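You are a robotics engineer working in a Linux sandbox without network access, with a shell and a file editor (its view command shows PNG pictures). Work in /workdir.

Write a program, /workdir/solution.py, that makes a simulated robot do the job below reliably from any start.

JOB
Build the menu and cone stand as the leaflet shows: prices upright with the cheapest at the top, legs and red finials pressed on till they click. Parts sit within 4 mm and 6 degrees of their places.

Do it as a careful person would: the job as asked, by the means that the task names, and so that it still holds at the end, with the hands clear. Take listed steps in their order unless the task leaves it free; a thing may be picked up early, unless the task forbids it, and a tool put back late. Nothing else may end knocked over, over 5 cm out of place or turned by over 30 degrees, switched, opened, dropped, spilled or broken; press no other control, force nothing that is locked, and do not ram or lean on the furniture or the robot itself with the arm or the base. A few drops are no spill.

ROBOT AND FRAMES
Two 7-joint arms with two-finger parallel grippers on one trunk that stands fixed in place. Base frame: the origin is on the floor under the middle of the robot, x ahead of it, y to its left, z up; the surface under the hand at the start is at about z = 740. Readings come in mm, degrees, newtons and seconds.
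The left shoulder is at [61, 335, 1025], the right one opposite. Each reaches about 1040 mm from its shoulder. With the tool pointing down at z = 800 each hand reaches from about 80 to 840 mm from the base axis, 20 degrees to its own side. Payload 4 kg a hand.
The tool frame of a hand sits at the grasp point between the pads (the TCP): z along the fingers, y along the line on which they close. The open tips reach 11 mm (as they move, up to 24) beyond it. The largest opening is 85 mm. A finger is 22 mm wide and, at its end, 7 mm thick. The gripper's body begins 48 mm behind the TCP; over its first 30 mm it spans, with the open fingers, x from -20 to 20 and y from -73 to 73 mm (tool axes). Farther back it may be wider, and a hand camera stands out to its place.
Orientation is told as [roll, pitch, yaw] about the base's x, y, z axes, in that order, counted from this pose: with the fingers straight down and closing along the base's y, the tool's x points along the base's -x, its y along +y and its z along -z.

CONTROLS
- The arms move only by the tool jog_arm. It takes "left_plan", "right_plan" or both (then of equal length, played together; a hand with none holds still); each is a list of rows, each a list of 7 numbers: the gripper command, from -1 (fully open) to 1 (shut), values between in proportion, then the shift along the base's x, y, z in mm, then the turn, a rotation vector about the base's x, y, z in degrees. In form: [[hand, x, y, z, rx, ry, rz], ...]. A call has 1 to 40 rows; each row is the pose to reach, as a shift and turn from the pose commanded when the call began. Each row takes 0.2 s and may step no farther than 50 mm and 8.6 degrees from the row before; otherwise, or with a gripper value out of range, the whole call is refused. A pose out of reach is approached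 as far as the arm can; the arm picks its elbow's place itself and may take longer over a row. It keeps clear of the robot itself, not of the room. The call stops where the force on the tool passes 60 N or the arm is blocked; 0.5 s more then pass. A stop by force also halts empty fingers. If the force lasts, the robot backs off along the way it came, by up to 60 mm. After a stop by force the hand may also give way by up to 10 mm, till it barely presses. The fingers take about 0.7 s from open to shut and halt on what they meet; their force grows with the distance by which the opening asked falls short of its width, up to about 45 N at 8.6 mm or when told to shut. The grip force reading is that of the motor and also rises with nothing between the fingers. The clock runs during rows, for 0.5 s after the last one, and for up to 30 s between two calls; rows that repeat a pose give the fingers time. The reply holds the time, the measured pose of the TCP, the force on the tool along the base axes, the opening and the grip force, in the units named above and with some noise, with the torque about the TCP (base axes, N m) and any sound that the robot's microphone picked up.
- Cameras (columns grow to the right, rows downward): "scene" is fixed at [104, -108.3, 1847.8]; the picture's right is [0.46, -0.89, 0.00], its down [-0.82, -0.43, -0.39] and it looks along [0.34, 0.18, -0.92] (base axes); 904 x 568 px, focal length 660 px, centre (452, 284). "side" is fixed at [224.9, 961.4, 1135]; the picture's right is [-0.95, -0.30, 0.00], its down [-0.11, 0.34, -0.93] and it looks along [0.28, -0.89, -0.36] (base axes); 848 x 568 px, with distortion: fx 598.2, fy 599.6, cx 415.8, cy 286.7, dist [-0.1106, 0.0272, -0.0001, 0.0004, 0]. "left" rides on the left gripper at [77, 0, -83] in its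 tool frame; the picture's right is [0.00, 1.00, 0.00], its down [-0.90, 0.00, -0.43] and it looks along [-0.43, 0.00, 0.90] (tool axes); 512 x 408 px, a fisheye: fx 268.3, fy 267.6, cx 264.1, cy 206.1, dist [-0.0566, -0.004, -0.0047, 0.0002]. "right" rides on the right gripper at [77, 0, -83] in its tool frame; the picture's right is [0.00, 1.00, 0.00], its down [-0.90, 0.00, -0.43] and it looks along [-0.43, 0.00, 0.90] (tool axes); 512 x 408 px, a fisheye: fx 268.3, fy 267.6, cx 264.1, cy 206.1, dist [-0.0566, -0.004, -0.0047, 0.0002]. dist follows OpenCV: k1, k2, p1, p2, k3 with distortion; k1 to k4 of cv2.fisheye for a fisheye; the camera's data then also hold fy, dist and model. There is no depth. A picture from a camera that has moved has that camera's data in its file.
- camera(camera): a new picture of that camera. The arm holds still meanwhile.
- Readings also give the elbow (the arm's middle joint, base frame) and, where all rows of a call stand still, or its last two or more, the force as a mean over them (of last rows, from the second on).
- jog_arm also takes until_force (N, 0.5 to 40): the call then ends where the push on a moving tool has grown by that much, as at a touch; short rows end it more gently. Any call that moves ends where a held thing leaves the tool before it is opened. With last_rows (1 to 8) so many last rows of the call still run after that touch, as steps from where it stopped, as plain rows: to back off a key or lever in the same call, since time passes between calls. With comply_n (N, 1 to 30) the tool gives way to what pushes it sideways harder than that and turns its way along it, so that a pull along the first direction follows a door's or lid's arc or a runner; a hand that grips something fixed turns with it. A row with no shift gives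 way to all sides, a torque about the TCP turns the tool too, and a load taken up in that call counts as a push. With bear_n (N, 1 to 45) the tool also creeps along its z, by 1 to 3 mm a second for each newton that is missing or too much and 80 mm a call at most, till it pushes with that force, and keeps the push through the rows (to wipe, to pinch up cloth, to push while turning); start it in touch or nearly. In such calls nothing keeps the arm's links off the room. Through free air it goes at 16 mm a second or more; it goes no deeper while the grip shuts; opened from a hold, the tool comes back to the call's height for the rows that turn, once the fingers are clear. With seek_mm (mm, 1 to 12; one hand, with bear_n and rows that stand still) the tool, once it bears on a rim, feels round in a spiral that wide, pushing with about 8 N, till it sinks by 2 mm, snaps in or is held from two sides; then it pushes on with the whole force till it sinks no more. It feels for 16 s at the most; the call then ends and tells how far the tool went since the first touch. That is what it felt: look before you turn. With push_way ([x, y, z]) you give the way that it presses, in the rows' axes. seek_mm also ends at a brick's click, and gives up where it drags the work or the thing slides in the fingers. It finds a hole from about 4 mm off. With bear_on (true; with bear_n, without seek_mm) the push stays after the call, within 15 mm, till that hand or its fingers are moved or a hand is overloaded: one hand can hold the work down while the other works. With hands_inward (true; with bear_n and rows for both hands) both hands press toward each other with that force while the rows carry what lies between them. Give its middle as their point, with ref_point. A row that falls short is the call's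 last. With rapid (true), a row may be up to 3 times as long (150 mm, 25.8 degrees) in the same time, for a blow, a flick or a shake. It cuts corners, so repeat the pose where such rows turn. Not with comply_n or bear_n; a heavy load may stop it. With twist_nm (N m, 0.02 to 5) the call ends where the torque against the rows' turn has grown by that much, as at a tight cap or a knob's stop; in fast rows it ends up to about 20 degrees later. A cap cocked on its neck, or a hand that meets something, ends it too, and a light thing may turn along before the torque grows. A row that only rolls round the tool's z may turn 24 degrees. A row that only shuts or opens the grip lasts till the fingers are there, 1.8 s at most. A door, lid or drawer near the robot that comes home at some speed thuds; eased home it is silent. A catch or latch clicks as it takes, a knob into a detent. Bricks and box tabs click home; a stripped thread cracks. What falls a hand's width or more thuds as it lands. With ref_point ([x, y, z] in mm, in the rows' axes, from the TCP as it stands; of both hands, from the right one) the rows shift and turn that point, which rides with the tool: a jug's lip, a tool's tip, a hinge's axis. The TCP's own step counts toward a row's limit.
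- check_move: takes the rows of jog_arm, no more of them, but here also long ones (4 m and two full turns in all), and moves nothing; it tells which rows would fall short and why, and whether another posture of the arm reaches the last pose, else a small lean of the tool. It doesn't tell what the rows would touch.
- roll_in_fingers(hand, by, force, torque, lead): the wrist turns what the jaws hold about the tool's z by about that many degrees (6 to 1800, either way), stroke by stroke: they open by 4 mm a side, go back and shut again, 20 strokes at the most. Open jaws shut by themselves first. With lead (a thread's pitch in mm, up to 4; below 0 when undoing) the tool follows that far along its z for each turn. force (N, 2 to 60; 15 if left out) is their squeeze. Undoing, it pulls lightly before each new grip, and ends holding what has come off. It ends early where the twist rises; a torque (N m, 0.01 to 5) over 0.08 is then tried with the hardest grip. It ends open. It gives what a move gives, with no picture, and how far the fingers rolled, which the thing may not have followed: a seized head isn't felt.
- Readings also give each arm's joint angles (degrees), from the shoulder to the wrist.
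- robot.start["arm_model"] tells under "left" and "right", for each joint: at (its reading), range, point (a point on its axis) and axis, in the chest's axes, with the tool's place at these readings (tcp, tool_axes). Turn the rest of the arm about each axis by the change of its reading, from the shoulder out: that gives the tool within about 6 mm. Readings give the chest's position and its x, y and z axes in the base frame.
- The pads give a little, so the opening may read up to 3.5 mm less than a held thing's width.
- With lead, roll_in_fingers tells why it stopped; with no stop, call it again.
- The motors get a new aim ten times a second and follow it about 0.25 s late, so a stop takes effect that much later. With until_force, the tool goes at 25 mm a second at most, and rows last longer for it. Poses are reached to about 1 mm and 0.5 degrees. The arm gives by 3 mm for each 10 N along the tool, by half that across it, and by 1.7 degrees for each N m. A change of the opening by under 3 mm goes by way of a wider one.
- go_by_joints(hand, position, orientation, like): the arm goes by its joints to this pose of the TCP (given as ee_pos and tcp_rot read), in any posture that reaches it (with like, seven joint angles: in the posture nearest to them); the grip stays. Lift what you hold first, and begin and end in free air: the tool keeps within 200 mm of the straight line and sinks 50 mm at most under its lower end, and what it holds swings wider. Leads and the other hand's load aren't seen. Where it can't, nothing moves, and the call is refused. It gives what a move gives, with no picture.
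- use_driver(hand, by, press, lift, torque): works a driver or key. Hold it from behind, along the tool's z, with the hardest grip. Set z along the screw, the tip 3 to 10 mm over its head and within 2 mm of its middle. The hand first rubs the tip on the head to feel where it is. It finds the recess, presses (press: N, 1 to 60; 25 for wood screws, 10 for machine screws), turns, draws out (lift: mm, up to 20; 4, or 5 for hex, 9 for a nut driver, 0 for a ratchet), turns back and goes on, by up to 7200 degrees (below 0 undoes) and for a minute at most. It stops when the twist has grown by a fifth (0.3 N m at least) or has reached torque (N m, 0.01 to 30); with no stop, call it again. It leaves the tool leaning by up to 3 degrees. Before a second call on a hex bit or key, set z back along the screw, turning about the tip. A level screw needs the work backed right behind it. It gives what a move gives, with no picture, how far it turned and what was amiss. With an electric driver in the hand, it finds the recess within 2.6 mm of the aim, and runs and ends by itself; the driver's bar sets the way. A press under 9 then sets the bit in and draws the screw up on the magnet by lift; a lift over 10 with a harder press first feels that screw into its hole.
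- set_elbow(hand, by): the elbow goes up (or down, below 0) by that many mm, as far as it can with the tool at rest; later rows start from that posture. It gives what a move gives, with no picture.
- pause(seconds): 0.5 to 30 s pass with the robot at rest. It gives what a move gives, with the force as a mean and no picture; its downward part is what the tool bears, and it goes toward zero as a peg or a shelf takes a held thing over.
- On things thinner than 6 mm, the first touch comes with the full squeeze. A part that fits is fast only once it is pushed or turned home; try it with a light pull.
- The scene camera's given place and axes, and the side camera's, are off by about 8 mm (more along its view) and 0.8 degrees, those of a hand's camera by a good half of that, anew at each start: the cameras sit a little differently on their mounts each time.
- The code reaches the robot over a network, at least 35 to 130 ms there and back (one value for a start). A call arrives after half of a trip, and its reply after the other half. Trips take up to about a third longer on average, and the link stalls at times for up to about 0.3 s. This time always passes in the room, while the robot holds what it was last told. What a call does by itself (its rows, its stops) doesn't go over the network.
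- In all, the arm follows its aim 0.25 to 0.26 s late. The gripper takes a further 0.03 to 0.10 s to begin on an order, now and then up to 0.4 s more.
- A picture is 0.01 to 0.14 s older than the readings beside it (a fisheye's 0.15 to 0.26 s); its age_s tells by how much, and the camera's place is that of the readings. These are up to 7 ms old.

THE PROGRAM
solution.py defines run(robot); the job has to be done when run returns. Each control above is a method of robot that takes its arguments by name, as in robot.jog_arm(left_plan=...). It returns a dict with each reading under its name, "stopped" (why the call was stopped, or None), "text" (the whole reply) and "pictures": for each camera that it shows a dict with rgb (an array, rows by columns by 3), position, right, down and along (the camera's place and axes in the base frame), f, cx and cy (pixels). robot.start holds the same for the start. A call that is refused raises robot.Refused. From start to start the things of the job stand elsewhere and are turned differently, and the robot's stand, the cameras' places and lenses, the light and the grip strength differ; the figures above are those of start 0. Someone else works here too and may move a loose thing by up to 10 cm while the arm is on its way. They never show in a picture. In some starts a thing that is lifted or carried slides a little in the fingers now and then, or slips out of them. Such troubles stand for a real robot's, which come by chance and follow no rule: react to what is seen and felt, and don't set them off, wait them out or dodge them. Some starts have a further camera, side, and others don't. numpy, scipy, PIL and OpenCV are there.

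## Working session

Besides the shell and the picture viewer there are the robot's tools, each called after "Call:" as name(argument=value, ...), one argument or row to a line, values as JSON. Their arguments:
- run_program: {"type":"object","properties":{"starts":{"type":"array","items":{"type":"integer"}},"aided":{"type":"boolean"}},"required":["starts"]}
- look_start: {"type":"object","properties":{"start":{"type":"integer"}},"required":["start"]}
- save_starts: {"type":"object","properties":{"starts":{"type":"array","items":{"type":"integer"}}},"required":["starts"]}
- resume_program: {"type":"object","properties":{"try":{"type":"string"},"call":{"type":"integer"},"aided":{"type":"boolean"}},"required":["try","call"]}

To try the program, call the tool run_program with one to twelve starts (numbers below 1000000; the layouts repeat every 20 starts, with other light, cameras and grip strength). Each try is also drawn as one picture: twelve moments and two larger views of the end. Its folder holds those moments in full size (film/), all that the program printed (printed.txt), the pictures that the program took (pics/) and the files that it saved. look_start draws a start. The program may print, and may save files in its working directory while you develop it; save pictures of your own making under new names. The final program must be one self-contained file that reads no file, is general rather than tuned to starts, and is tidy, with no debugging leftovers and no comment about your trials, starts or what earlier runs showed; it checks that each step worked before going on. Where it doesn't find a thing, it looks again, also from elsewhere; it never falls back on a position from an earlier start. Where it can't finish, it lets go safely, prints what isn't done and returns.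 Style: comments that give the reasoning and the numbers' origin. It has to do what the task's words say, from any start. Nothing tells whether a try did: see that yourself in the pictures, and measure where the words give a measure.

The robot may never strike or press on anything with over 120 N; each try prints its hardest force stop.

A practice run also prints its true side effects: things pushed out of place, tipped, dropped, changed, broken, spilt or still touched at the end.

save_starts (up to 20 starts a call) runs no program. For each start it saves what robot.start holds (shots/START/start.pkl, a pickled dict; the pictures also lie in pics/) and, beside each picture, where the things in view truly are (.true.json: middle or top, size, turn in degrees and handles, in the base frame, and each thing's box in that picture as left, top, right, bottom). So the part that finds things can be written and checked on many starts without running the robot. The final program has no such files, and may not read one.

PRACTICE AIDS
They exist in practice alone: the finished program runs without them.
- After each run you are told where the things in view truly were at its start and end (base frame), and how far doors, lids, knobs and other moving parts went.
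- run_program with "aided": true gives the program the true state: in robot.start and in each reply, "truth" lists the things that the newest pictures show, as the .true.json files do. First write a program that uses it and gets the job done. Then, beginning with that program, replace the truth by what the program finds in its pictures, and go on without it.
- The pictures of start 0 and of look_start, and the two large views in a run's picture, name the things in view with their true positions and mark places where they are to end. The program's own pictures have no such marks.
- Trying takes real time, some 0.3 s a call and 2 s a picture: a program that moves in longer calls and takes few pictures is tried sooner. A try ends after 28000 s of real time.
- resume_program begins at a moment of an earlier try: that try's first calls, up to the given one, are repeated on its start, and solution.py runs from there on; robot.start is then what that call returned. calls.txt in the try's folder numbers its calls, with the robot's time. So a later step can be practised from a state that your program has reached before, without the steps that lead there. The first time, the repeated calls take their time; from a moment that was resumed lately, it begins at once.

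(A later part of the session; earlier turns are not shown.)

```bash
cd /workdir; cat src/50_kinematics.py src/60_arm.py
```

```text
# ======================================================================
# The arms' kinematics, to choose grasps and ways that the joints allow
# ======================================================================

def spin_about(axis, degrees):
    """Rotation matrices about one axis, for an array of angles."""
    K = np.cross(np.eye(3), axis)
    t = np.radians(degrees)[..., None, None]
    return np.eye(3) + np.sin(t) * K + (1 - np.cos(t)) * (K @ K)


def zyz_angles(R, sign):
    """The angles of R = Rz(a) Ry(b) Rz(c), with b of that sign."""
    return np.degrees(np.stack([np.arctan2(sign * R[..., 1, 2], sign * R[..., 0, 2]),
                                sign * np.arccos(R[..., 2, 2].clip(-1, 1)),
                                np.arctan2(sign * R[..., 2, 1], -sign * R[..., 2, 0])], -1))


class Chain:
    """One arm. With all joints at zero it stands straight up, rolling and bending joints in turn."""

    SWIVELS = np.array([0, -15, 15, -30, 30, -45, 45, -60, 60, -80, 80.0])

    def __init__(self, model, chest):
        self.limits = np.array(model["range"], float)
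        self.points, self.axes = [], []
        undo = chest
        for angle, point, axis in zip(model["at"], model["point"], model["axis"]):
            self.points.append(carry(undo, point))
            self.axes.append(unit(undo[:3, :3] @ axis))
            undo = undo @ turned(np.eye(4), -angle * unit(axis), np.array(point))
        self.points, self.axes = np.array(self.points), np.array(self.axes)
        self.tool = undo @ pose(model["tcp"], np.array(model["tool_axes"]).T)
        self.signs = np.sign(self.axes.sum(1))
        self.shoulder = np.r_[self.points[0, :2], self.points[1, 2]]
        self.upper, self.fore, self.hand = np.diff([*self.points[1::2, 2], self.tool[2, 3]])

    def forward(self, q):
        """For joint angles (n, 7): the tool's poses, the joints' points and their axes."""
        R, t = np.tile(np.eye(3), (len(q), 1, 1)), np.zeros((len(q), 3))
        points, axes = [], []
        for j in range(7):
            points.append(R @ self.points[j] + t)
            axes.append(R @ self.axes[j])
            R = R @ spin_about(self.axes[j], q[:, j])
            t = points[-1] - R @ self.points[j]
        T = np.tile(np.eye(4), (len(q), 1, 1))
        T[:, :3, :3], T[:, :3, 3] = R @ self.tool[:3, :3], R @ self.tool[:3, 3] + t
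        return T, np.stack(points, 1), np.stack(axes, 1)

    def postures(self, T):
        """For tool poses (n, 4, 4): joint angles (n, m, 7) for m places of the elbow, and their strain.

        The arm is taken as a ball, a hinge and a ball, which is right to about 15 mm.
        """
        reach = T[:, :3, 3] - self.hand * T[:, :3, 2] - self.shoulder
        length = np.linalg.norm(reach, axis=1)[:, None, None]
        line = unit(reach)[:, None]
        aside = unit(np.cross(UP, line))
        swivel = np.radians(self.SWIVELS)[None, :, None]
        out = np.cos(swivel) * np.cross(line, aside) + np.sin(swivel) * aside
        lift = np.arccos(((self.upper ** 2 + length ** 2 - self.fore ** 2) / (2 * self.upper * length)).clip(-1, 1))
        bend = np.degrees(np.arccos(((length ** 2 - self.upper ** 2 - self.fore ** 2)
                                     / (2 * self.upper * self.fore)).clip(-1, 1)))
        upper = np.cos(lift) * line + np.sin(lift) * out
        hinge = np.cross(out, line)
        elbow = np.stack([np.cross(hinge, upper), hinge, upper], -1)
        bend = np.broadcast_to(bend, upper.shape[:2] + (1,))
        forearm = elbow @ spin_about(np.array([0, 1.0, 0]), bend[..., 0])
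        wrist = zyz_angles(forearm.swapaxes(-1, -2) @ (T[:, :3, :3] @ self.tool[:3, :3].T)[:, None], 1)
        q = np.concatenate([np.concatenate([zyz_angles(elbow, sign), bend, wrist], -1) for sign in (1, -1)], 1)
        q = q * self.signs
        return q, self.strain(q) + np.tile(self.SWIVELS / 70, 2) ** 2

    def easiest(self, T):
        """For tool poses (n, 4, 4): the posture of least strain, and that strain."""
        postures, strain = self.postures(T)
        return postures[np.arange(len(T)), strain.argmin(1)], strain.min(1)

    def strain(self, q):
        """How awkward postures are: 0 at ease, infinite at a joint's end or with a straight elbow or wrist."""
        room = np.minimum(q - self.limits[:, 0], self.limits[:, 1] - q)
        room[..., 3] = np.minimum(self.limits[3, 1] - q[..., 3] + 2, (q[..., 3] - 10) * 0.65)
        room[..., 5] = np.minimum(room[..., 5], q[..., 5] - 4)
        strain = (np.clip(1 - room / 22, 0, None) ** 2).sum(-1) * 4 + (q[..., 2] / 130) ** 4 + (q[..., 0] / 130) ** 4
        return np.where(room.min(-1) > 4, strain, np.inf)

    def polish(self, q, T):
        """The nearest joint angles that give the tool poses T exactly, and the error left in mm."""
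        for _ in range(5):
            now, points, axes = self.forward(q)
            # A degree of error is counted as 5 mm.
            error = np.c_[T[:, :3, 3] - now[:, :3, 3], 5 * turn_of(T[:, :3, :3] @ now[:, :3, :3].swapaxes(1, 2))]
            J = np.concatenate([np.radians(np.cross(axes, now[:, None, :3, 3] - points)), 5 * axes], 2)
            q = q + (J @ np.linalg.solve(J.swapaxes(1, 2) @ J + 0.05 * np.eye(6), error[..., None]))[..., 0]
        return q, np.linalg.norm(error, axis=1)


@functools.lru_cache(None)
def hand_balls(opening):
    """The hand as balls (x, y, z, radius) in the tool frame: fingers, body, camera and wrist."""
    fingers = finger_boxes(opening)
    fingers = Boxes(fingers.centres[:-1], fingers.axes[:-1], fingers.halves[:-1]).grown(-2).skin(13)
    return np.concatenate([
        np.c_[fingers, np.full(len(fingers), 2.0)],
        [(0, y, -68, 20) for y in (-15, 15)],
        [(0, 0, z, 41) for z in (-100, -125)],
        [(0, 0, z, 48) for z in range(-160, -320, -30)],
        [(84, 0, -96, 25), (55, 0, -120, 16)],
        [(-38, y, z, 16) for y in (-8, 8) for z in (-97, -113)],
        [(48, y, -168, 30) for y in (-28, 0, 28)]])


def link_balls(points):
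    """Balls along the forearm and the upper arm, for joint points (n, 7, 3)."""
    share = np.linspace(0, 1, 8)[None, :, None]
    wrist, elbow, shoulder = points[:, None, 5], points[:, None, 3], points[:, None, 1]
    centres = np.concatenate([wrist + share * (elbow - wrist), elbow + share[:, 1:5] * (shoulder - elbow)], 1)
    return np.concatenate([centres, np.full(centres.shape[:2] + (1,), 58.0)], 2)


def link_boxes(joints):
    """Boxes around the upper arm and the forearm, for joint points (7, 3)."""
    links = []
    for a, b in ((joints[1], joints[3]), (joints[3], joints[5])):
        along = unit(b - a)
        across = unit(np.cross(along, joints[5] - joints[1]))
        links.append(Boxes([(a + b) / 2], [np.c_[along, across, np.cross(along, across)]],
                           [np.linalg.norm(b - a) / 2 + 50, 60, 50]))
    return Boxes.union(links)


def balls_at(T, balls):
    """The balls as carried by each of the poses T: (n, balls, 4)."""
    centres = balls[:, :3] @ T[:, :3, :3].swapaxes(1, 2) + T[:, None, :3, 3]
    return np.concatenate([centres, np.broadcast_to(balls[:, 3:], centres.shape[:2] + (1,))], 2)


# ======================================================================
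# Moving an arm
# ======================================================================

class Setback(Exception):
    """Something did not work as planned; the caller looks again and tries anew."""


# What is always there: the table, level with the robot's plate, and on that its mast and shoulders.
FIXTURES = Boxes.spanning((-100, 1500, -1500, 1500, 600, TABLE_Z), (-40, 30, -35, 35, TABLE_Z, 1900),
                          (10, 110, 280, 390, TABLE_Z, 1070), (10, 110, -390, -280, TABLE_Z, 1070))

CAMERA = pose((77, 0, -82.5), turn([0, -25.5, 0]))    # on the tool, with z along its view


def paced(way, step_mm, step_deg, ease=0.4):
    """Poses along a way's straight pieces, at most a step apart, gathering and losing speed by `ease` a row."""
    ends = np.cumsum([0] + [max(d / step_mm, a / step_deg, 1e-6) for d, a in map(gap, way, way[1:])])
    speeds = np.zeros(0)
    while speeds.sum() < ends[-1]:
        rising = np.arange(1, len(speeds) + 2)
        speeds = np.minimum(1, ease * np.minimum(rising, rising[::-1]))
    marks = np.interp(np.cumsum(speeds) / speeds.sum() * ends[-1], ends, np.arange(len(way)))
    pieces = np.minimum(marks.astype(int), len(way) - 2)
    return [between(way[i], way[i + 1], mark - i) for i, mark in zip(pieces, marks)]


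class Arm:
    def __init__(self, robot, side):
        start = robot.start
        self.robot, self.side = robot, side
        self.chain = Chain(start["arm_model"][side], pose(start["chest position"], np.array(start["chest axes"]).T))
        self.mount = Mount(6, 0.6)
        self.asked = 85.0       # the opening last asked for
        self.load = None        # the part in the fingers
        self.gripped = None     # the opening at which they hold it
        self.hold = None        # its pose in the tool frame
        self.taken = None       # the same as it was grasped, which single pictures cannot better much
        self.slid = False       # whether it has slid since, which leaves its height in doubt
        self.heard = ""         # the sounds since the last grasp
        self.read(start)

    def read(self, reply):
        side = self.side
        self.T = pose(reply[f"{side}_ee_pos"],
                      Rotation.from_euler("xyz", reply[f"{side}_tcp_rot"], degrees=True).as_matrix() @ TOOL_DOWN)
        self.q = np.array(reply[f"{side}_joint angles"], float)
        self.opening = float(reply[f"{side}_opening"])
        self.force = np.array(reply.get(f"{side}_mean force", reply[f"{side}_contact_force"]), float)
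        self.torque = np.array(reply[f"{side}_torque"], float)
        self.heard += str(reply.get("heard", ""))
        if self.load and ("left the tool" in str(reply["stopped"])
                          or self.opening < max(self.gripped - 8, self.asked) + 1):
            part, self.load = self.load, None
            part.lose()
            raise Setback(f"the {part.name} has slipped out of the fingers")
        if self.load:
            self.load.T = self.T @ self.hold
        return reply

    @property
    def boxes(self):
        """The arm and its hand, as something the other arm has to keep clear of."""
        return Boxes.union([hand_boxes(self.opening).at(self.T), link_boxes(self.chain.forward(self.q[None])[1][0])])

    # -- single calls ---------------------------------------------------

    def plan(self, poses):
        """Rows are counted from the measured pose, so the arm's small errors never add up."""
        grip = float(np.clip(1 - self.asked / 42.5, -1, 1))
        rows, spin = [], np.zeros(3)
        for T in poses:
            short = turn_of(T[:3, :3] @ self.T[:3, :3].T)
            # Past half a turn the rotation vector has to go on growing, not flip over.
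            spin = min((short, short - 360 * unit(short)), key=lambda v: np.linalg.norm(v - spin))
            rows.append([grip, *(T[:3, 3] - self.T[:3, 3]).tolist(), *spin.tolist()])
        return {f"{self.side}_plan": rows}

    def jog(self, poses, **options):
        return self.read(self.robot.jog_arm(**self.plan(poses), **options))

    def reaches(self, way):
        """Whether the arm's own controller can follow this way from here."""
        try:
            reply = self.robot.check_move(**self.plan(paced([self.T, *way], 110, 22, ease=1)))
        except self.robot.Refused:      # too long to be checked in one go
            return True
        return f"{self.side} hand would fall short" not in reply

    def set_fingers(self, opening):
        self.asked = opening
        self.jog([self.T] * 3)

    def picture(self):
        """The pause outlasts the picture's age, so that it belongs to the pose that is read."""
        self.read(self.robot.pause(seconds=0.5))
        picture = self.robot.camera(camera=self.side)["pictures"][self.side]
        # The camera is placed by the tool's reading, which the moves go by as well.
        picture = {**picture, "position": (self.T @ CAMERA)[:3, 3]}
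        return View(picture, self.mount, finger_boxes(self.opening).grown(1).at(self.T))

    # -- moves ----------------------------------------------------------

    def follow(self, rows):
        while rows:
            chunk, rows = rows[:40], rows[40:]
            reply = self.jog(chunk)
            if not reply["stopped"] and 6 < gap(self.T, chunk[-1])[0] < 20:
                # After a push the robot may still have counted from a pose that it never reached.
                reply = self.jog(paced([self.T, chunk[-1]], 20, 4))
            distance, angle = gap(self.T, chunk[-1])
            if reply["stopped"] or distance > 10 or angle > 5:
                raise Setback(f"the {self.side} arm was held up: {reply['stopped']}")
            if rows:        # the arm is never quite where the last call aimed
                rows[:1] = paced([self.T, rows[0]], 45, 8, ease=1)

    def glide(self, T, step_mm=30):
        """Straight to T through free air."""
        self.follow(paced([self.T, T], step_mm, 6))

    def rise(self, by, step_mm=30):
        self.glide(shifted(self.T, by * UP), step_mm)

    def hover(self, T, by, room):
        """The pose that far above T; at the edge of the reach it leans toward the shoulder."""
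        T = shifted(T, by * UP)
        axis = unit(np.cross(UP, self.chain.shoulder - T[:3, 3]))
        leans = np.array([0, 6, 12, 18, 24])
        tools = np.array([turned(T, lean * axis, T[:3, 3] + 25 * T[:3, 2]) for lean in leans])
        q, strain = self.chain.easiest(tools)
        left = self.clearance(q, room, 12)
        return tools[np.argmin(np.minimum(strain, 20) + leans / 10 + 30 * (left < left[0] - 1))]

    def withdraw(self, straight, by, room):
        """Straight up, and then on to hover."""
        up = shifted(self.T, straight * UP)
        self.follow(paced([self.T, up, self.hover(up, by, room)], 20, 6))

    def align(self, T, points, tolerance):
        """Bring the tool to T so that these points of its frame err by little, seen from above.

        The joints stick, so a small move comes out up to 1 mm wrong; repeating it adds up the aim.
        """
        for _ in range(6):
            self.jog(paced([self.T, T], 20, 4) + [T])
            error = np.linalg.norm((carry(self.T, points) - carry(T, points))[:, :2], axis=1).max()
            if error < tolerance:
                break
            tolerance *= 1.15
        return error

    def feel(self, shift, force):
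        """Slowly by that shift until the push grows by that force; returns whether it did."""
        rows = paced([self.T, shifted(self.T, shift)], 5 if np.linalg.norm(shift) > 40 else 2.5, 4)
        return bool(self.jog(rows[:40], until_force=force)["stopped"])

    def lower(self, by, force):
        return self.feel(-by * UP, force)

    def clearance(self, q, room, within):
        """For postures (n, 7): the least room left by the arm, the hand and what it holds."""
        T, joints, _ = self.chain.forward(q)
        balls = hand_balls(round(max(self.opening, self.asked)))
        if self.load:
            skin = carry(self.hold, self.load.shape.skin)
            balls = np.r_[balls, np.c_[skin, np.zeros(len(skin))]]
        balls = np.concatenate([balls_at(T, balls), link_balls(joints)], 1)
        return room.clearance(balls.reshape(-1, 4), within).reshape(len(q), -1).min(1)

    def stopovers(self, q, tool):
        """Postures above that one, straight up and drawn in toward the shoulder, where the reach is better."""
        inward = unit((self.chain.shoulder - tool[:3, 3]) * [1, 1, 0])
        tools = np.array([shifted(tool, by * (UP + lean * inward)) for by in (70, 160, 280) for lean in (0, 0.7)])
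        postures, errors = self.chain.polish(np.tile(q, (len(tools), 1)), tools)
        return postures[(errors < 2) & np.isfinite(self.chain.strain(postures))]

    def ways(self, T, room, margin):
        """Ways to T, shortest first, as lists of legs. They keep `margin` from the room, except over their ends.

        Turning the joints evenly never passes a joint's end, so it picks the right way
        round for the wrist. Where that is blocked, the way leads over raised postures.
        """
        postures, strain = (a[0] for a in self.chain.postures(T[None]))
        order = np.argsort(strain + abs(postures - self.q).sum(1) / 400)[:2]
        order = order[np.isfinite(strain[order])]
        if not len(order):
            return
        goals, errors = self.chain.polish(postures[order], np.tile(T, (len(order), 1, 1)))
        goals = goals[errors < 2]
        if not len(goals):
            return
        halfway = (self.q + goals[0]) / 2
        nodes = np.concatenate([[self.q], goals, self.stopovers(self.q, self.T), self.stopovers(goals[0], T),
                                self.stopovers(halfway, self.chain.forward(halfway[None])[0][0])])
        places = self.chain.forward(nodes)[0][:, :3, 3]
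        # A leg's length is counted in rows: 44 mm or 7 degrees each, and 3 more to start and stop.
        lengths = 3 + np.maximum(np.linalg.norm(places[:, None] - places, axis=2) / 44,
                                 np.linalg.norm(nodes[:, None] - nodes, axis=2) / 7)
        at_ends = self.clearance(nodes[:2], room, margin)

        @functools.lru_cache(None)
        def leg(i, j):
            q = np.linspace(nodes[i], nodes[j], int(abs(nodes[j] - nodes[i]).max() / 3) + 5)
            tools = self.chain.forward(q)[0]
            aside = np.linalg.norm(tools[:, None, :2, 3] - places[:2, :2], axis=2)
            needed = np.minimum((at_ends + 0.1 * aside).min(1), margin) - 2
            return list(tools) if (self.clearance(q, room, margin) > needed).all() else None

        while True:
            far, before = dijkstra(lengths, indices=0, return_predecessors=True)
            stops = [1 + int(far[1:1 + len(goals)].argmin())]
            if np.isinf(far[stops[0]]):
                return
            while stops[0]:
                stops.insert(0, int(before[stops[0]]))
            pairs = list(zip(stops, stops[1:]))
            blocked = next((pair for pair in pairs if leg(*pair) is None), None)
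            if blocked is None:
                legs = [list(leg(*pair)) for pair in pairs]
                legs[0][0], legs[-1][-1] = self.T, T
                yield legs
                blocked = max(pairs, key=lengths.__getitem__)
            lengths[blocked] = np.inf

    def travel(self, T, room, then=()):
        """To T by a free way, if from there the arm can also reach the poses of `then`."""
        for margin in (32, 14):
            for legs in itertools.islice(self.ways(T, room, margin), 3):
                if self.reaches([tool for leg in legs for tool in leg] + list(then)):
                    self.follow([row for leg in legs for row in paced(leg, 44, 7.6)])
                    return self.mind_elbow()
        raise Setback(f"the {self.side} arm finds no way")

    def mind_elbow(self):
        """Long turns of the wrist swing the elbow out, and left there it winds the shoulder up."""
        elbows = self.chain.forward(np.r_[[self.q], self.chain.easiest(self.T[None])[0]])[1][:, 3]
        if np.linalg.norm(elbows[1] - elbows[0]) > 90 and elbows[1, 2] > elbows[0, 2] + 5:
            try:
                self.read(self.robot.set_elbow(hand=self.side, by=float(elbows[1, 2] - elbows[0, 2])))
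            except self.robot.Refused:
                pass

    def vantages(self, place, distance, room, yaws, slants):
        """Tool poses from which the camera looks at a place, and what each costs to take up."""
        looks = np.array([turn([0, 0, yaw]) @ turn([0, slant, 0]) @ TOOL_DOWN for yaw in yaws for slant in slants])
        tools = np.array([pose(place - distance * R[:, 2], R) @ inverse(CAMERA) for R in looks])
        q, strain = self.chain.easiest(tools)
        cost = strain + abs(q - self.q).max(1) / 150
        cost[self.clearance(q, room, 32) < 25] = np.inf
        return tools, cost
```

```bash
cd /workdir; cat src/70_grasps.py
```

```text
# ======================================================================
# Choosing an arm and a grasp
# ======================================================================

Grasp = collections.namedtuple("Grasp", "tool width cost")      # tool: its pose in the part's frame
Stance = collections.namedtuple("Stance", "T tilt cost")        # the hand treats a part at T as if at T @ tilt
Move = collections.namedtuple("Move", "cost arm grasp start end")
Meeting = collections.namedtuple("Meeting", "cost move taker grasp T")      # T: the part's pose as it changes hands

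CLOSE = 35.0        # height over a grasp from which the hand comes straight down
HOVER = 55.0        # height over that, or over a rim to be entered, from which the camera looks first

# A long part can only be taken from straight across, which limits the reach. But it may be rolled
# a little: by the pads as they shut on it, and in its seat by the play there. Each degree
# brings the wrist 5.5 mm nearer.
TAKING_TILTS = {"slat": (5, 10), "post": (5, 10), "top rail": (6,), "cone rail": (5,), "trough": (4,)}
SETTING_TILTS = {"slat": (2, 3.5), "top rail": (3,), "cone rail": (2,)}


def straddle(contact, face, closing, width, depth, lean, cost=0.0):
    """The pads on `contact`, come in over `face`, their lowest corner `depth` beyond the contact.

    The hand leans about the closing line; a positive lean brings its camera over the fingers.
    """
    along = -turn(lean * closing) @ face
    axes = np.c_[np.cross(closing, along), closing, along]
    cos, sin = math.cos(math.radians(lean)), abs(math.sin(math.radians(lean)))
    # A leaning pad (22 mm wide) takes the part nearer to its lower side.
    aside = 4 * min(1, abs(lean) / 45)
    from_tip = min(18, (depth - (11 - aside) * sin) / cos)
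    on_pad = np.array([-aside * np.sign(lean), 0, tip_reach(width) - from_tip])
    return Grasp(pose(np.array(contact, float) - axes @ on_pad, axes), width, cost)


@functools.lru_cache(None)
def grasps_of(kind):
    """Grasps up to the part's symmetry. Fingertips stay 2.5 mm or more above what the part stands on."""
    leans = range(-40, 56, 8)

    def long_part(height, width, depth, places, end, faces=(Z,), leans=leans):
        # With these closing lines the camera is on the part's -x side. From about 12 degrees
        # of lean it sees the end there, if that is no more than 85 mm from the pads.
        return [straddle((x, 0, height), face, np.cross(face, X), width, depth, lean,
                         (x / 60) ** 2 + ((lean - 20) / 45) ** 2 + max(0, end + x - 80 - lean) / 12)
                for face in faces for x in places for lean in leans]

    # The grasps over other faces than the top are for parts that have fallen.
    slight = (-16, 0, 16)
    if kind == "slat":
        found = long_part(13, 12, 10, range(-54, 37, 9), 96)
        found += long_part(11, SLAT_HEIGHT, 3.5, (-70, -50, -30), 96, (Y, -Y), slight)
        found += long_part(9, 12, 10, (-70, -50, -30), 96, (-Z,), slight)
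    elif kind == "top rail":
        found = long_part(44, 10.4, 16, range(-50, 21, 10), 112)
        found += long_part(28, 56, 12, (-60, -45, -30), 112, (Y, -Y), slight)
    elif kind == "cone rail":
        found = long_part(9, 56, 6.5, (-45, -34, -23, 0), 120)
        # With a finger in each of two holes the hand can lean across the rail, and so reach farther.
        found += [straddle((x, 0, 9), Z, X, 40, 6.5, lean, 2 + (lean / 24) ** 2)
                  for x in (-CONE_HOLE_X / 2, CONE_HOLE_X / 2) for lean in (8, 16, 24)]
    elif kind == "trough":
        found = long_part(13, 48, 6, (-30, -15, 0), 90)
    elif kind == "post":
        found = []
        for face in (X, Y, -X, -Y):
            closing = np.cross(face, Z)
            found += [straddle((0, 0, z), face, closing, 30, 12.5, lean, ((lean - 45) / 25) ** 2 + (z - 135) / 40)
                      for z in (135, 150, 163) for lean in range(25, 71, 5)]
            found += [straddle((0, 0, 162), Z, closing, 30, 10, lean, 0.3 + ((lean - 20) / 30) ** 2)
                      for lean in (-20, -10, 0, 10, 20)]
            found += [straddle((0, 0, 75), face, closing, 30, 12.5, lean, 2) for lean in slight]
    elif kind == "leg":
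        found = [straddle((0, 0, 36), Z, Y, 24, 12, lean, ((lean - 5) / 30) ** 2) for lean in leans]
        found += [straddle((0, 0, 30), -X, Y, 24, 9.5, lean, 1.5) for lean in range(-16, 65, 16)]
    elif kind == "finial":
        found = [straddle((0, 0, 12.5), Z, Y, 25.6, 10, lean, ((lean - 5) / 30) ** 2) for lean in leans]
        found += [straddle((0, 0, 12.5), turn(-lean * Y) @ Z, Y, 25.6, 4, 0, 1.5) for lean in range(40, 330, 14)]
    else:
        found = [straddle((0, 0, 96), -X, Y, 54, 10, lean, ((lean - 50) / 30) ** 2) for lean in range(-21, 76, 6)]
    body = hand_balls(85)
    body = body[body[:, 3] > 10]
    return [g for g in found if SHAPES[kind].solid.clearance(balls_at(g.tool[None], body)[0], 9).min() > 4]


def likenesses(kind, T):
    """The poses that cannot be told from T."""
    count = {"post": 1, "leg": 24, "finial": 24, "cone": 24}.get(kind, 2)
    return np.array([T @ yawed((0, 0, 0), yaw) for yaw in np.arange(count) * 360 / count])


def spread_for(width):
    """The opening for coming down over a part: 7 mm to spare a side."""
    return round(min(85, width + 14))


def stances(kind, T, taking=False, setting=False):
    found = []
    for like in likenesses(kind, T):
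        found.append(Stance(like, np.eye(4), 0.0))
        long_axis = Z if kind == "post" else X
        if abs(like[2, :3] @ long_axis) > 0.3:
            continue
        for angle in (TAKING_TILTS if taking else SETTING_TILTS if setting else {}).get(kind, ()):
            # When taking, the lower finger still has to clear the table.
            lift = taking * (spread_for(grasps_of(kind)[0].width) / 2 + 7.5) * math.sin(math.radians(angle))
            about = taking * middle_of(SHAPES[kind], np.eye(4))
            found += [Stance(like, shifted(turned(np.eye(4), s * angle * long_axis, about), lift * like[2, :3]),
                             0.4 + angle / 8) for s in (-1, 1)]
    return found


def descents(chain, tools, hand, rise, room):
    """What it costs to come straight down to each tool pose: the joints' strain, and the want of room."""
    low, low_strain = chain.postures(tools)
    high, high_strain = chain.postures(tools + pose(rise * UP) - np.eye(4))
    strain = np.where(abs(high - low)[..., 4:].max(2) < 70, (low_strain + high_strain) / 2, np.inf)
    cost = strain.min(1)
    easy = np.isfinite(cost)
    if easy.any():
        q = low[np.arange(len(low)), strain.argmin(1)][easy]
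        balls = np.concatenate([balls_at(tools[easy], hand), link_balls(chain.forward(q)[1])], 1)
        # The fingertips are meant to come close to what lies below, so the room at the sides
        # is judged a little higher up.
        below, beside = (room.clearance((balls + [0, 0, up, 0]).reshape(-1, 4), 10).reshape(len(q), -1).min(1)
                         for up in (0, 8))
        cost[easy] += np.where((below > 0.8) & (beside > 2.5), (np.clip(9 - beside, 0, None) / 4) ** 2, np.inf)
    return cost


def efforts(arm, places, grasps, rise, room):
    """What it costs that arm to come straight down, from `rise` above, to each grasp of each stance.

    Returns an array (stances, grasps); infinite where the joints or the room forbid it.
    """
    cost = np.full(len(places) * len(grasps), np.inf)
    if len(cost):
        poses = np.array([place.T @ place.tilt for place in places])
        tools = (poses[:, None] @ np.array([g.tool for g in grasps])[None]).reshape(-1, 4, 4)
        widths = np.tile([g.width for g in grasps], len(places))
        for width in set(widths):
            hand = hand_balls(spread_for(width)).copy()
            hand[hand[:, 3] > 10, 3] += 3       # the body's shape is less well known than the fingers'
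            lowest = (tools[:, 2, :3] @ hand[:, :3].T - hand[:, 3]).min(1) + tools[:, 2, 3]
            tried = np.flatnonzero((widths == width) & (tools[:, 2, 2] < -0.17) & (lowest > TABLE_Z))
            for first in range(0, len(tried), 500):
                some = tried[first:first + 500]
                cost[some] = descents(arm.chain, tools[some], hand, rise, room)
    return cost.reshape(len(places), len(grasps)) + np.array([place.cost for place in places])[:, None]


def moves_between(arms, kind, starts, ends, rise, room):
    """The ways to carry a part from one of these stances to one of those in a single grasp."""
    moves = []
    for arm in arms:
        taking = efforts(arm, starts, grasps_of(kind), CLOSE, room)
        usable = np.flatnonzero(np.isfinite(taking.min(0)))
        grasps, taking = [grasps_of(kind)[i] for i in usable], taking[:, usable]
        setting = efforts(arm, ends, grasps, rise, room)
        moves += [Move(taking[:, i].min() + setting[:, i].min() + grasp.cost, arm, grasp,
                       starts[taking[:, i].argmin()], ends[setting[:, i].argmin()]) for i, grasp in enumerate(grasps)]
    return [move for move in moves if np.isfinite(move.cost)]


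def link_costs(arms, kind, places, rise, spots, room):
    """For each of many spots, about what the easiest move between it and one of those stances costs."""
    grasps = grasps_of(kind)
    on_spots = [stance for spot in spots for stance in stances(kind, spot)]
    best = np.full(len(spots), np.inf)
    for arm in arms:
        there = efforts(arm, places, grasps, rise, room).min(0) + [g.cost for g in grasps]
        order = [i for i in np.argsort(there) if np.isfinite(there[i])]
        order = order[:3] + order[3::len(order) // 8 + 1]       # the best grasps, and a spread of the rest
        if order:
            here = efforts(arm, on_spots, [grasps[i] for i in order], CLOSE, room) + there[order]
            best = np.minimum(best, here.reshape(len(spots), -1).min(1))
    return best


def backed(tool, by):
    """The tool drawn back along its own length."""
    return tool @ pose(-by * Z)


def meetings(giver, taker, kind, starts, room, dice):
    """Ways to take a fallen part with one hand and pass it to the other, which gets it by its top.

    No single grasp can right a long part that has rolled over: one finger would end up under it.
    """
    grasps = grasps_of(kind)
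    taking = efforts(giver, starts, grasps, CLOSE, room)
    firsts = [Move(taking[:, i].min() + grasps[i].cost, giver, grasps[i], starts[taking[:, i].argmin()], None)
              for i in np.flatnonzero(np.isfinite(taking.min(0)))]
    seconds = [grasp._replace(tool=like @ grasp.tool) for like in likenesses(kind, np.eye(4))
               for grasp in grasps if grasp.tool[2, 2] < -0.85]
    spread = spread_for(seconds[0].width)
    coming = balls_at(np.array([backed(grasp.tool, by) for grasp in seconds for by in (0, 25, 50)]), hand_balls(spread))
    # Somewhere before the chest, above the stand, and turned any way.
    airs = np.array(list(map(pose, dice.uniform((380, -200, 1020), (620, 200, 1200), (600, 3)),
                             Rotation.from_quat(dice.normal(size=(600, 4))).as_matrix())))

    def reaching(arm, tool):
        """For each pose in the air: the strain of coming up to the part, and the joints' points there."""
        q, strain = arm.chain.easiest(airs @ tool)
        strain = strain + arm.chain.easiest(airs @ backed(tool, CLOSE + HOVER))[1] + 1 + (airs @ tool)[:, 2, 2]
        joints = arm.chain.forward(q)[1]
        balls = np.concatenate([balls_at(airs @ backed(tool, 30), hand_balls(85)[::3]), link_balls(joints)], 1)
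        free = room.clearance(balls.reshape(-1, 4), 60).reshape(len(airs), -1).min(1) > 55
        return np.where(free, strain, np.inf), joints

    found = []
    for first in sorted(firsts, key=lambda move: move.cost)[:6]:
        hand = hand_boxes(spread_for(first.grasp.width)).at(first.grasp.tool)
        apart = hand.clearance(coming.reshape(-1, 4), 30).reshape(len(seconds), -1).min(1)
        costs = np.where(apart > 15, [grasp.cost for grasp in seconds] + (30 - apart) / 10, np.inf)
        giving, giver_joints = reaching(giver, first.grasp.tool)
        for i in np.argsort(costs)[:2]:
            getting, taker_joints = reaching(taker, seconds[i].tool)
            total = first.cost + costs[i] + giving + getting
            for j in np.argsort(total)[:5]:
                other = Boxes.union([link_boxes(giver_joints[j]), hand.at(airs[j])])
                if np.isfinite(total[j]) and other.clearance(link_balls(taker_joints[j][None])[0], 50).min() > 40:
                    found.append(Meeting(total[j], first, taker, seconds[i], airs[j]))
    return found
```

```bash
cd /workdir; cat src/80_bench.py
```

```text
# ======================================================================
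# Keeping track of what lies where
# ======================================================================

SLAT_SHADES = ("pink", "brown", "purple", "orange", "yellow", "white")     # dearest first

# Travelling hands stay above the tallest loose part (56 mm), wherever it may have been moved.
BLANKET = Boxes.spanning((150, 1500, -1500, 1500, 700, TABLE_Z + 56))


class Bench:
    def __init__(self, robot):
        self.robot = robot
        self.arms = [Arm(robot, side) for side in ("left", "right")]
        # Big and telling things come first, as what is found is ruled out for the rest.
        self.parts = [Part(kind) for kind in ("foot", "leaflet", "top rail", "cone rail", "post", "post", "trough",
                                              "cone", "cone", "cone")]
        self.parts += [Part("slat", shade) for shade in SLAT_SHADES]
        self.parts += [Part(kind) for kind in ("leg", "leg", "finial", "finial")]
        self.foot, self.leaflet = self.parts[:2]
        self.table = None       # the cloth's outline
        self.dice = np.random.default_rng(0)

    def things(self, *without):
        return Boxes.union(part.boxes for part in self.parts if part not in without)

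    @property
    def stand(self):
        return Boxes.union(part.boxes for part in self.parts if part.seat is not None)

    def room(self, arm):
        """All that the arm and its load have to keep clear of on their ways."""
        # While the leaflet or the stand has yet to be found, it could be anywhere, up to 270 mm tall.
        lost = self.leaflet.T is None or self.foot.T is None
        unknown = [Boxes.spanning((250, 1300, -900, 900, 700, 1010))] if lost else []
        return Boxes.union([FIXTURES, BLANKET, self.things(arm.load), *unknown]
                           + [other.boxes for other in self.arms if other is not arm])

    def park(self, arm):
        """High up and out to its own side, where the other arm never needs to go."""
        outward = 1 if arm.side == "left" else -1
        T = pose((330, 520 * outward, 1080), turn([0, 0, 180 + 35 * outward]) @ TOOL_DOWN)
        if gap(arm.T, T)[0] > 20:
            arm.travel(T, self.room(arm))

    def clear_for(self, arm):
        for other in self.arms:
            if other is not arm:
                self.park(other)

    # -- looking over the table -------------------------------------------

    def survey(self):
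        """Six pictures a hand from 440 mm, at wrist turns far enough apart to calibrate its camera."""
        views = []
        for arm, outward in zip(self.arms[::-1], (-1, 1)):
            self.clear_for(arm)
            arm.asked = 85
            for x, y, yaw, slant in ((500, 330, -70, -10), (380, 330, -110, 0), (660, 380, 180, 0),
                                     (680, 100, 180, 10), (380, 80, 120, 0), (560, 40, 80, -10)):
                tools, _ = arm.vantages(np.array([x, y * outward, TABLE_Z]), 440, self.room(arm),
                                        [yaw * outward], [slant])
                try:
                    arm.travel(tools[0], self.room(arm))
                except Setback:
                    continue
                views.append(arm.picture())
        return views

    def take_stock(self, views):
        top = TopView(views)
        mounts = [arm.mount for arm in self.arms]
        for part in self.parts:
            T, mark = search(part, top, self.things(part), RESTS[part.kind][:1])
            part.T = T if mark > 0.1 else None
            if part is self.foot and part.T is not None:    # a first calibration helps with the rest
                self.refit([part], views, 5, mounts)
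        self.refit([part for part in self.parts if part.T is not None and part is not self.leaflet], views, 2.5, mounts)
        cloth = cv2.morphologyEx(np.uint8(top.plane(0)[0][..., 0] > 128), cv2.MORPH_OPEN, np.ones((5, 5), np.uint8))
        self.table = cv2.convexHull(np.float32(top.grid[cloth > 0]))

    def refit(self, parts, views, blur, mounts=()):
        guesses = [on_table(part, part.T, self.things(part)) for part in parts]
        fit(guesses, views, blur, mounts)
        for part, guess in zip(parts, guesses):
            part.T = guess.T

    def look_around(self, place, distance, count, slants):
        """Pictures of a place from that many sides, by the nearer hand."""
        arm = self.arms[int(place[1] < 0)]
        self.clear_for(arm)
        arm.asked = 85
        tools, cost = arm.vantages(place, distance, self.room(arm), range(0, 360, 30), slants)
        eyes = (tools @ CAMERA)[:, :3, 3]
        screens = Boxes.union([self.stand, self.leaflet.boxes])
        around = place + 20 * UP + np.array([r * level(yaw) for r in (30, 100) for yaw in range(0, 360, 45)])
        cost += [4 * screens.hide(around, eye).mean() for eye in eyes]
        views = []
        for _ in range(2 * count):
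            i = cost.argmin()
            if len(views) == count or np.isinf(cost[i]):
                break
            cost += 3 * np.exp(-(np.linalg.norm(eyes - eyes[i], axis=1) / 120) ** 2)
            cost[i] = np.inf
            try:
                arm.travel(tools[i], self.room(arm))
            except Setback:
                continue
            views.append(arm.picture())
        return views

    def locate(self, part, top, seats=()):
        alike = Boxes.union(other.boxes.grown(5) for other in self.parts
                            if other is not part and set(other.looks[0]) & set(part.looks[0]))
        return locate(part, top, self.things(part), alike, seats)

    def review(self, part, views, seats):
        """Find the part in these pictures, and with it those that its fall may have disturbed."""
        top = TopView(views, self.stand)
        disturbed = {}
        for other in self.parts[2:]:
            if other is not part and other.T is not None and other.seat is None:
                near = nearest_views(views, middle_of(other.shape, other.T), 2)
                guess = on_table(other, other.T, self.things(other, part))
                fit([guess], near, 3)
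                if guess.count > 40 and not is_shown(other, guess, near):
                    disturbed[other] = other.T
                    other.lose()
        part.T = self.locate(part, top, seats)
        for other, before in disturbed.items():
            other.T = self.locate(other, top)
            note("disturbed", other.name, middle_of(other.shape, before), None if other.T is None else middle_of(other.shape, other.T))  # dev
            if other.T is None:
                other.T = before        # till a closer look it is safer kept clear of
            elif np.linalg.norm(middle_of(other.shape, other.T) - middle_of(other.shape, before)) < 3:
                other.T, other.missed = before, None
            else:
                other.missed = middle_of(other.shape, other.T)

    def look_for(self, part, seats=()):
        """Around where the part went missing, else over the whole table; then from close by, for how it lies."""
        part.T = None
        for near in (True, False) if part.missed is not None else (False,):
            views = self.look_around(part.missed, 330, 3, (-25, -10, 5, 20, 35)) if near else self.survey()
            self.review(part, views, seats)
            if part.T is not None:
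                views += self.look_around(middle_of(part.shape, part.T), 230, 4, (-40, -25, 25, 40))
                self.review(part, views, seats)
            note("look for", part.name, near, None if part.T is None else (middle_of(part.shape, part.T), part.T[2, :3]))  # dev
            if part.T is not None:
                self.find_top(part, views)
                part.missed = None
                return
        part.missed = None
        raise Setback(f"the {part.name} is nowhere to be seen")

    def find_top(self, part, views):
        """Edges don't tell which way up a slat or a finial is; the lettering and the hole do."""
        middle = middle_of(part.shape, part.T)
        if part.kind == "slat":
            match = uprightness(part, views, self.things(part))
            note("text", round(match, 2))  # dev
            # A standing slat is most likely still upright, so it takes a clear reading to say otherwise.
            if match * np.sign(part.T[2, 2] + 0.5) < -0.1 * abs(part.T[2, 2]):
                part.T = turned(part.T, 180 * part.T[:3, 1], middle)

    def look_for_foot(self):
        """It has been moved with all that stands on it, though hardly turned right round."""
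        before = self.foot.T
        self.foot.lose()
        self.place_stand()
        try:
            self.look_for(self.foot)
        finally:
            if self.foot.T is None:
                self.foot.T = before
            elif before is not None and self.foot.T[:3, 0] @ before[:3, 0] < 0:
                self.foot.T = self.foot.T @ yawed((0, 0, 0), 180)
            self.place_stand()

    def place_stand(self):
        for part in self.parts:
            if part.seat is not None:
                part.T = None if self.foot.T is None else self.foot.T @ part.seat

    def confirm(self, part, view):
        """Fit a loose part to a close picture; if that doesn't show it there, it has been moved."""
        for blur in (3, 8):
            guess = on_table(part, part.T, self.things(part))
            fit([guess], [view], blur)
            if is_shown(part, guess, [view]):
                part.T = guess.T
                return
        note("unsure", guess.change, guess.firmness, guess.support)  # dev
        part.lose()
        raise Setback(f"the {part.name} is not where it was")

    # -- close measuring --------------------------------------------------

    def measure_hold(self, arm, view, pushed=False):
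        """Flat pads centre and square a part; along them it can slide, and it can swing about them.

        One picture tells a part's distance only to about 10 mm. So the part is taken to be
        where it was grasped unless the picture rules that out and shows it well elsewhere:
        lower down, or after a push also higher up.
        """
        part = arm.load
        pads = arm.T @ pose((0, 0, tip_reach(arm.opening) - 8))
        before = arm.T @ arm.taken
        guess = Guess(part.shape, before, pads, [0.7, 0.6, 0.4, 0.3, 0.5, 0.4])
        fit([guess], [view], 3)
        if guess.firmness < 0.36:
            note("hold unsure", round(guess.firmness, 2), round(guess.support, 2))  # dev
            bar = max(0.38, 2.2 * guess.firmness * guess.support)
            down = -arm.T[2, :3] * [1, 0, 1]
            for drop, swing in itertools.product((3, 8, 13, -4, -10) if pushed else (3, 8, 13), (-8, 0, 8)):
                other = Guess(part.shape, pads @ pose(drop * down, turn(swing * Y)) @ inverse(pads) @ before,
                              pads, [2.5, 0.6, 2.5, 0.3, 3, 0.4])
                fit([other], [view], 5)
                sunk = (middle_of(part.shape, other.T) - middle_of(part.shape, before)) @ arm.T[:3, 2]
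                if other.firmness * other.support > bar and (pushed or sunk > 2):
                    guess, bar = other, other.firmness * other.support
                    arm.taken, arm.slid = inverse(arm.T) @ guess.T, True
            note("slid", inverse(pads) @ guess.T @ inverse(before) @ pads[:, 3], round(gap(guess.T, before)[1]), round(guess.firmness, 2), round(guess.support, 2))  # dev
        arm.hold = inverse(arm.T) @ guess.T
        part.T = guess.T
        view.hand = Boxes.union([view.hand, part.boxes.grown(0.5)])

    def measure_stand(self, arm, views, parts):
        """Find the foot anew, and on it these parts, which have a little play in their seats."""
        foot = on_table(self.foot, self.foot.T, self.things(self.foot, arm.load), 1.5, 0.5)
        fit([foot], views, 3)
        if foot.count > 40 and foot.firmness < 0.2 and foot.support < 0.33:
            self.foot.missed = self.foot.T[:3, 3]
            raise Setback("the foot is not where it was")
        self.foot.T = foot.T
        self.place_stand()
        guesses = [Guess(part.shape, part.T, part.T, [0.7, 0.7, 0.4, 0.4, 0.4, 1.5], self.things(part, arm.load))
                   for part in parts]
        if guesses:
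            fit(guesses, views, 3)
        for part, guess in zip(parts, guesses):
            part.T = guess.T
        return [foot] + guesses  # dev

    def check_seated(self, part, view):
        """Seen from above in its seat, a part may show its edges well or its shades, but seldom both."""
        guess = Guess(part.shape, part.T, part.T, [1.5, 1.5, 1.5, 1, 1, 1], self.things(part))
        fit([guess], [view], 4)
        alike = likeness(part, guess.T, [view], guess.others)
        note("check", guess.change, round(guess.firmness, 2), round(guess.support, 2), round(alike, 2))  # dev
        if not (guess.sure and alike > 0.12 or guess.support > 0.28 and alike > 0.5):
            part.lose()
            raise Setback(f"the {part.name} is not seen in its seat")
```

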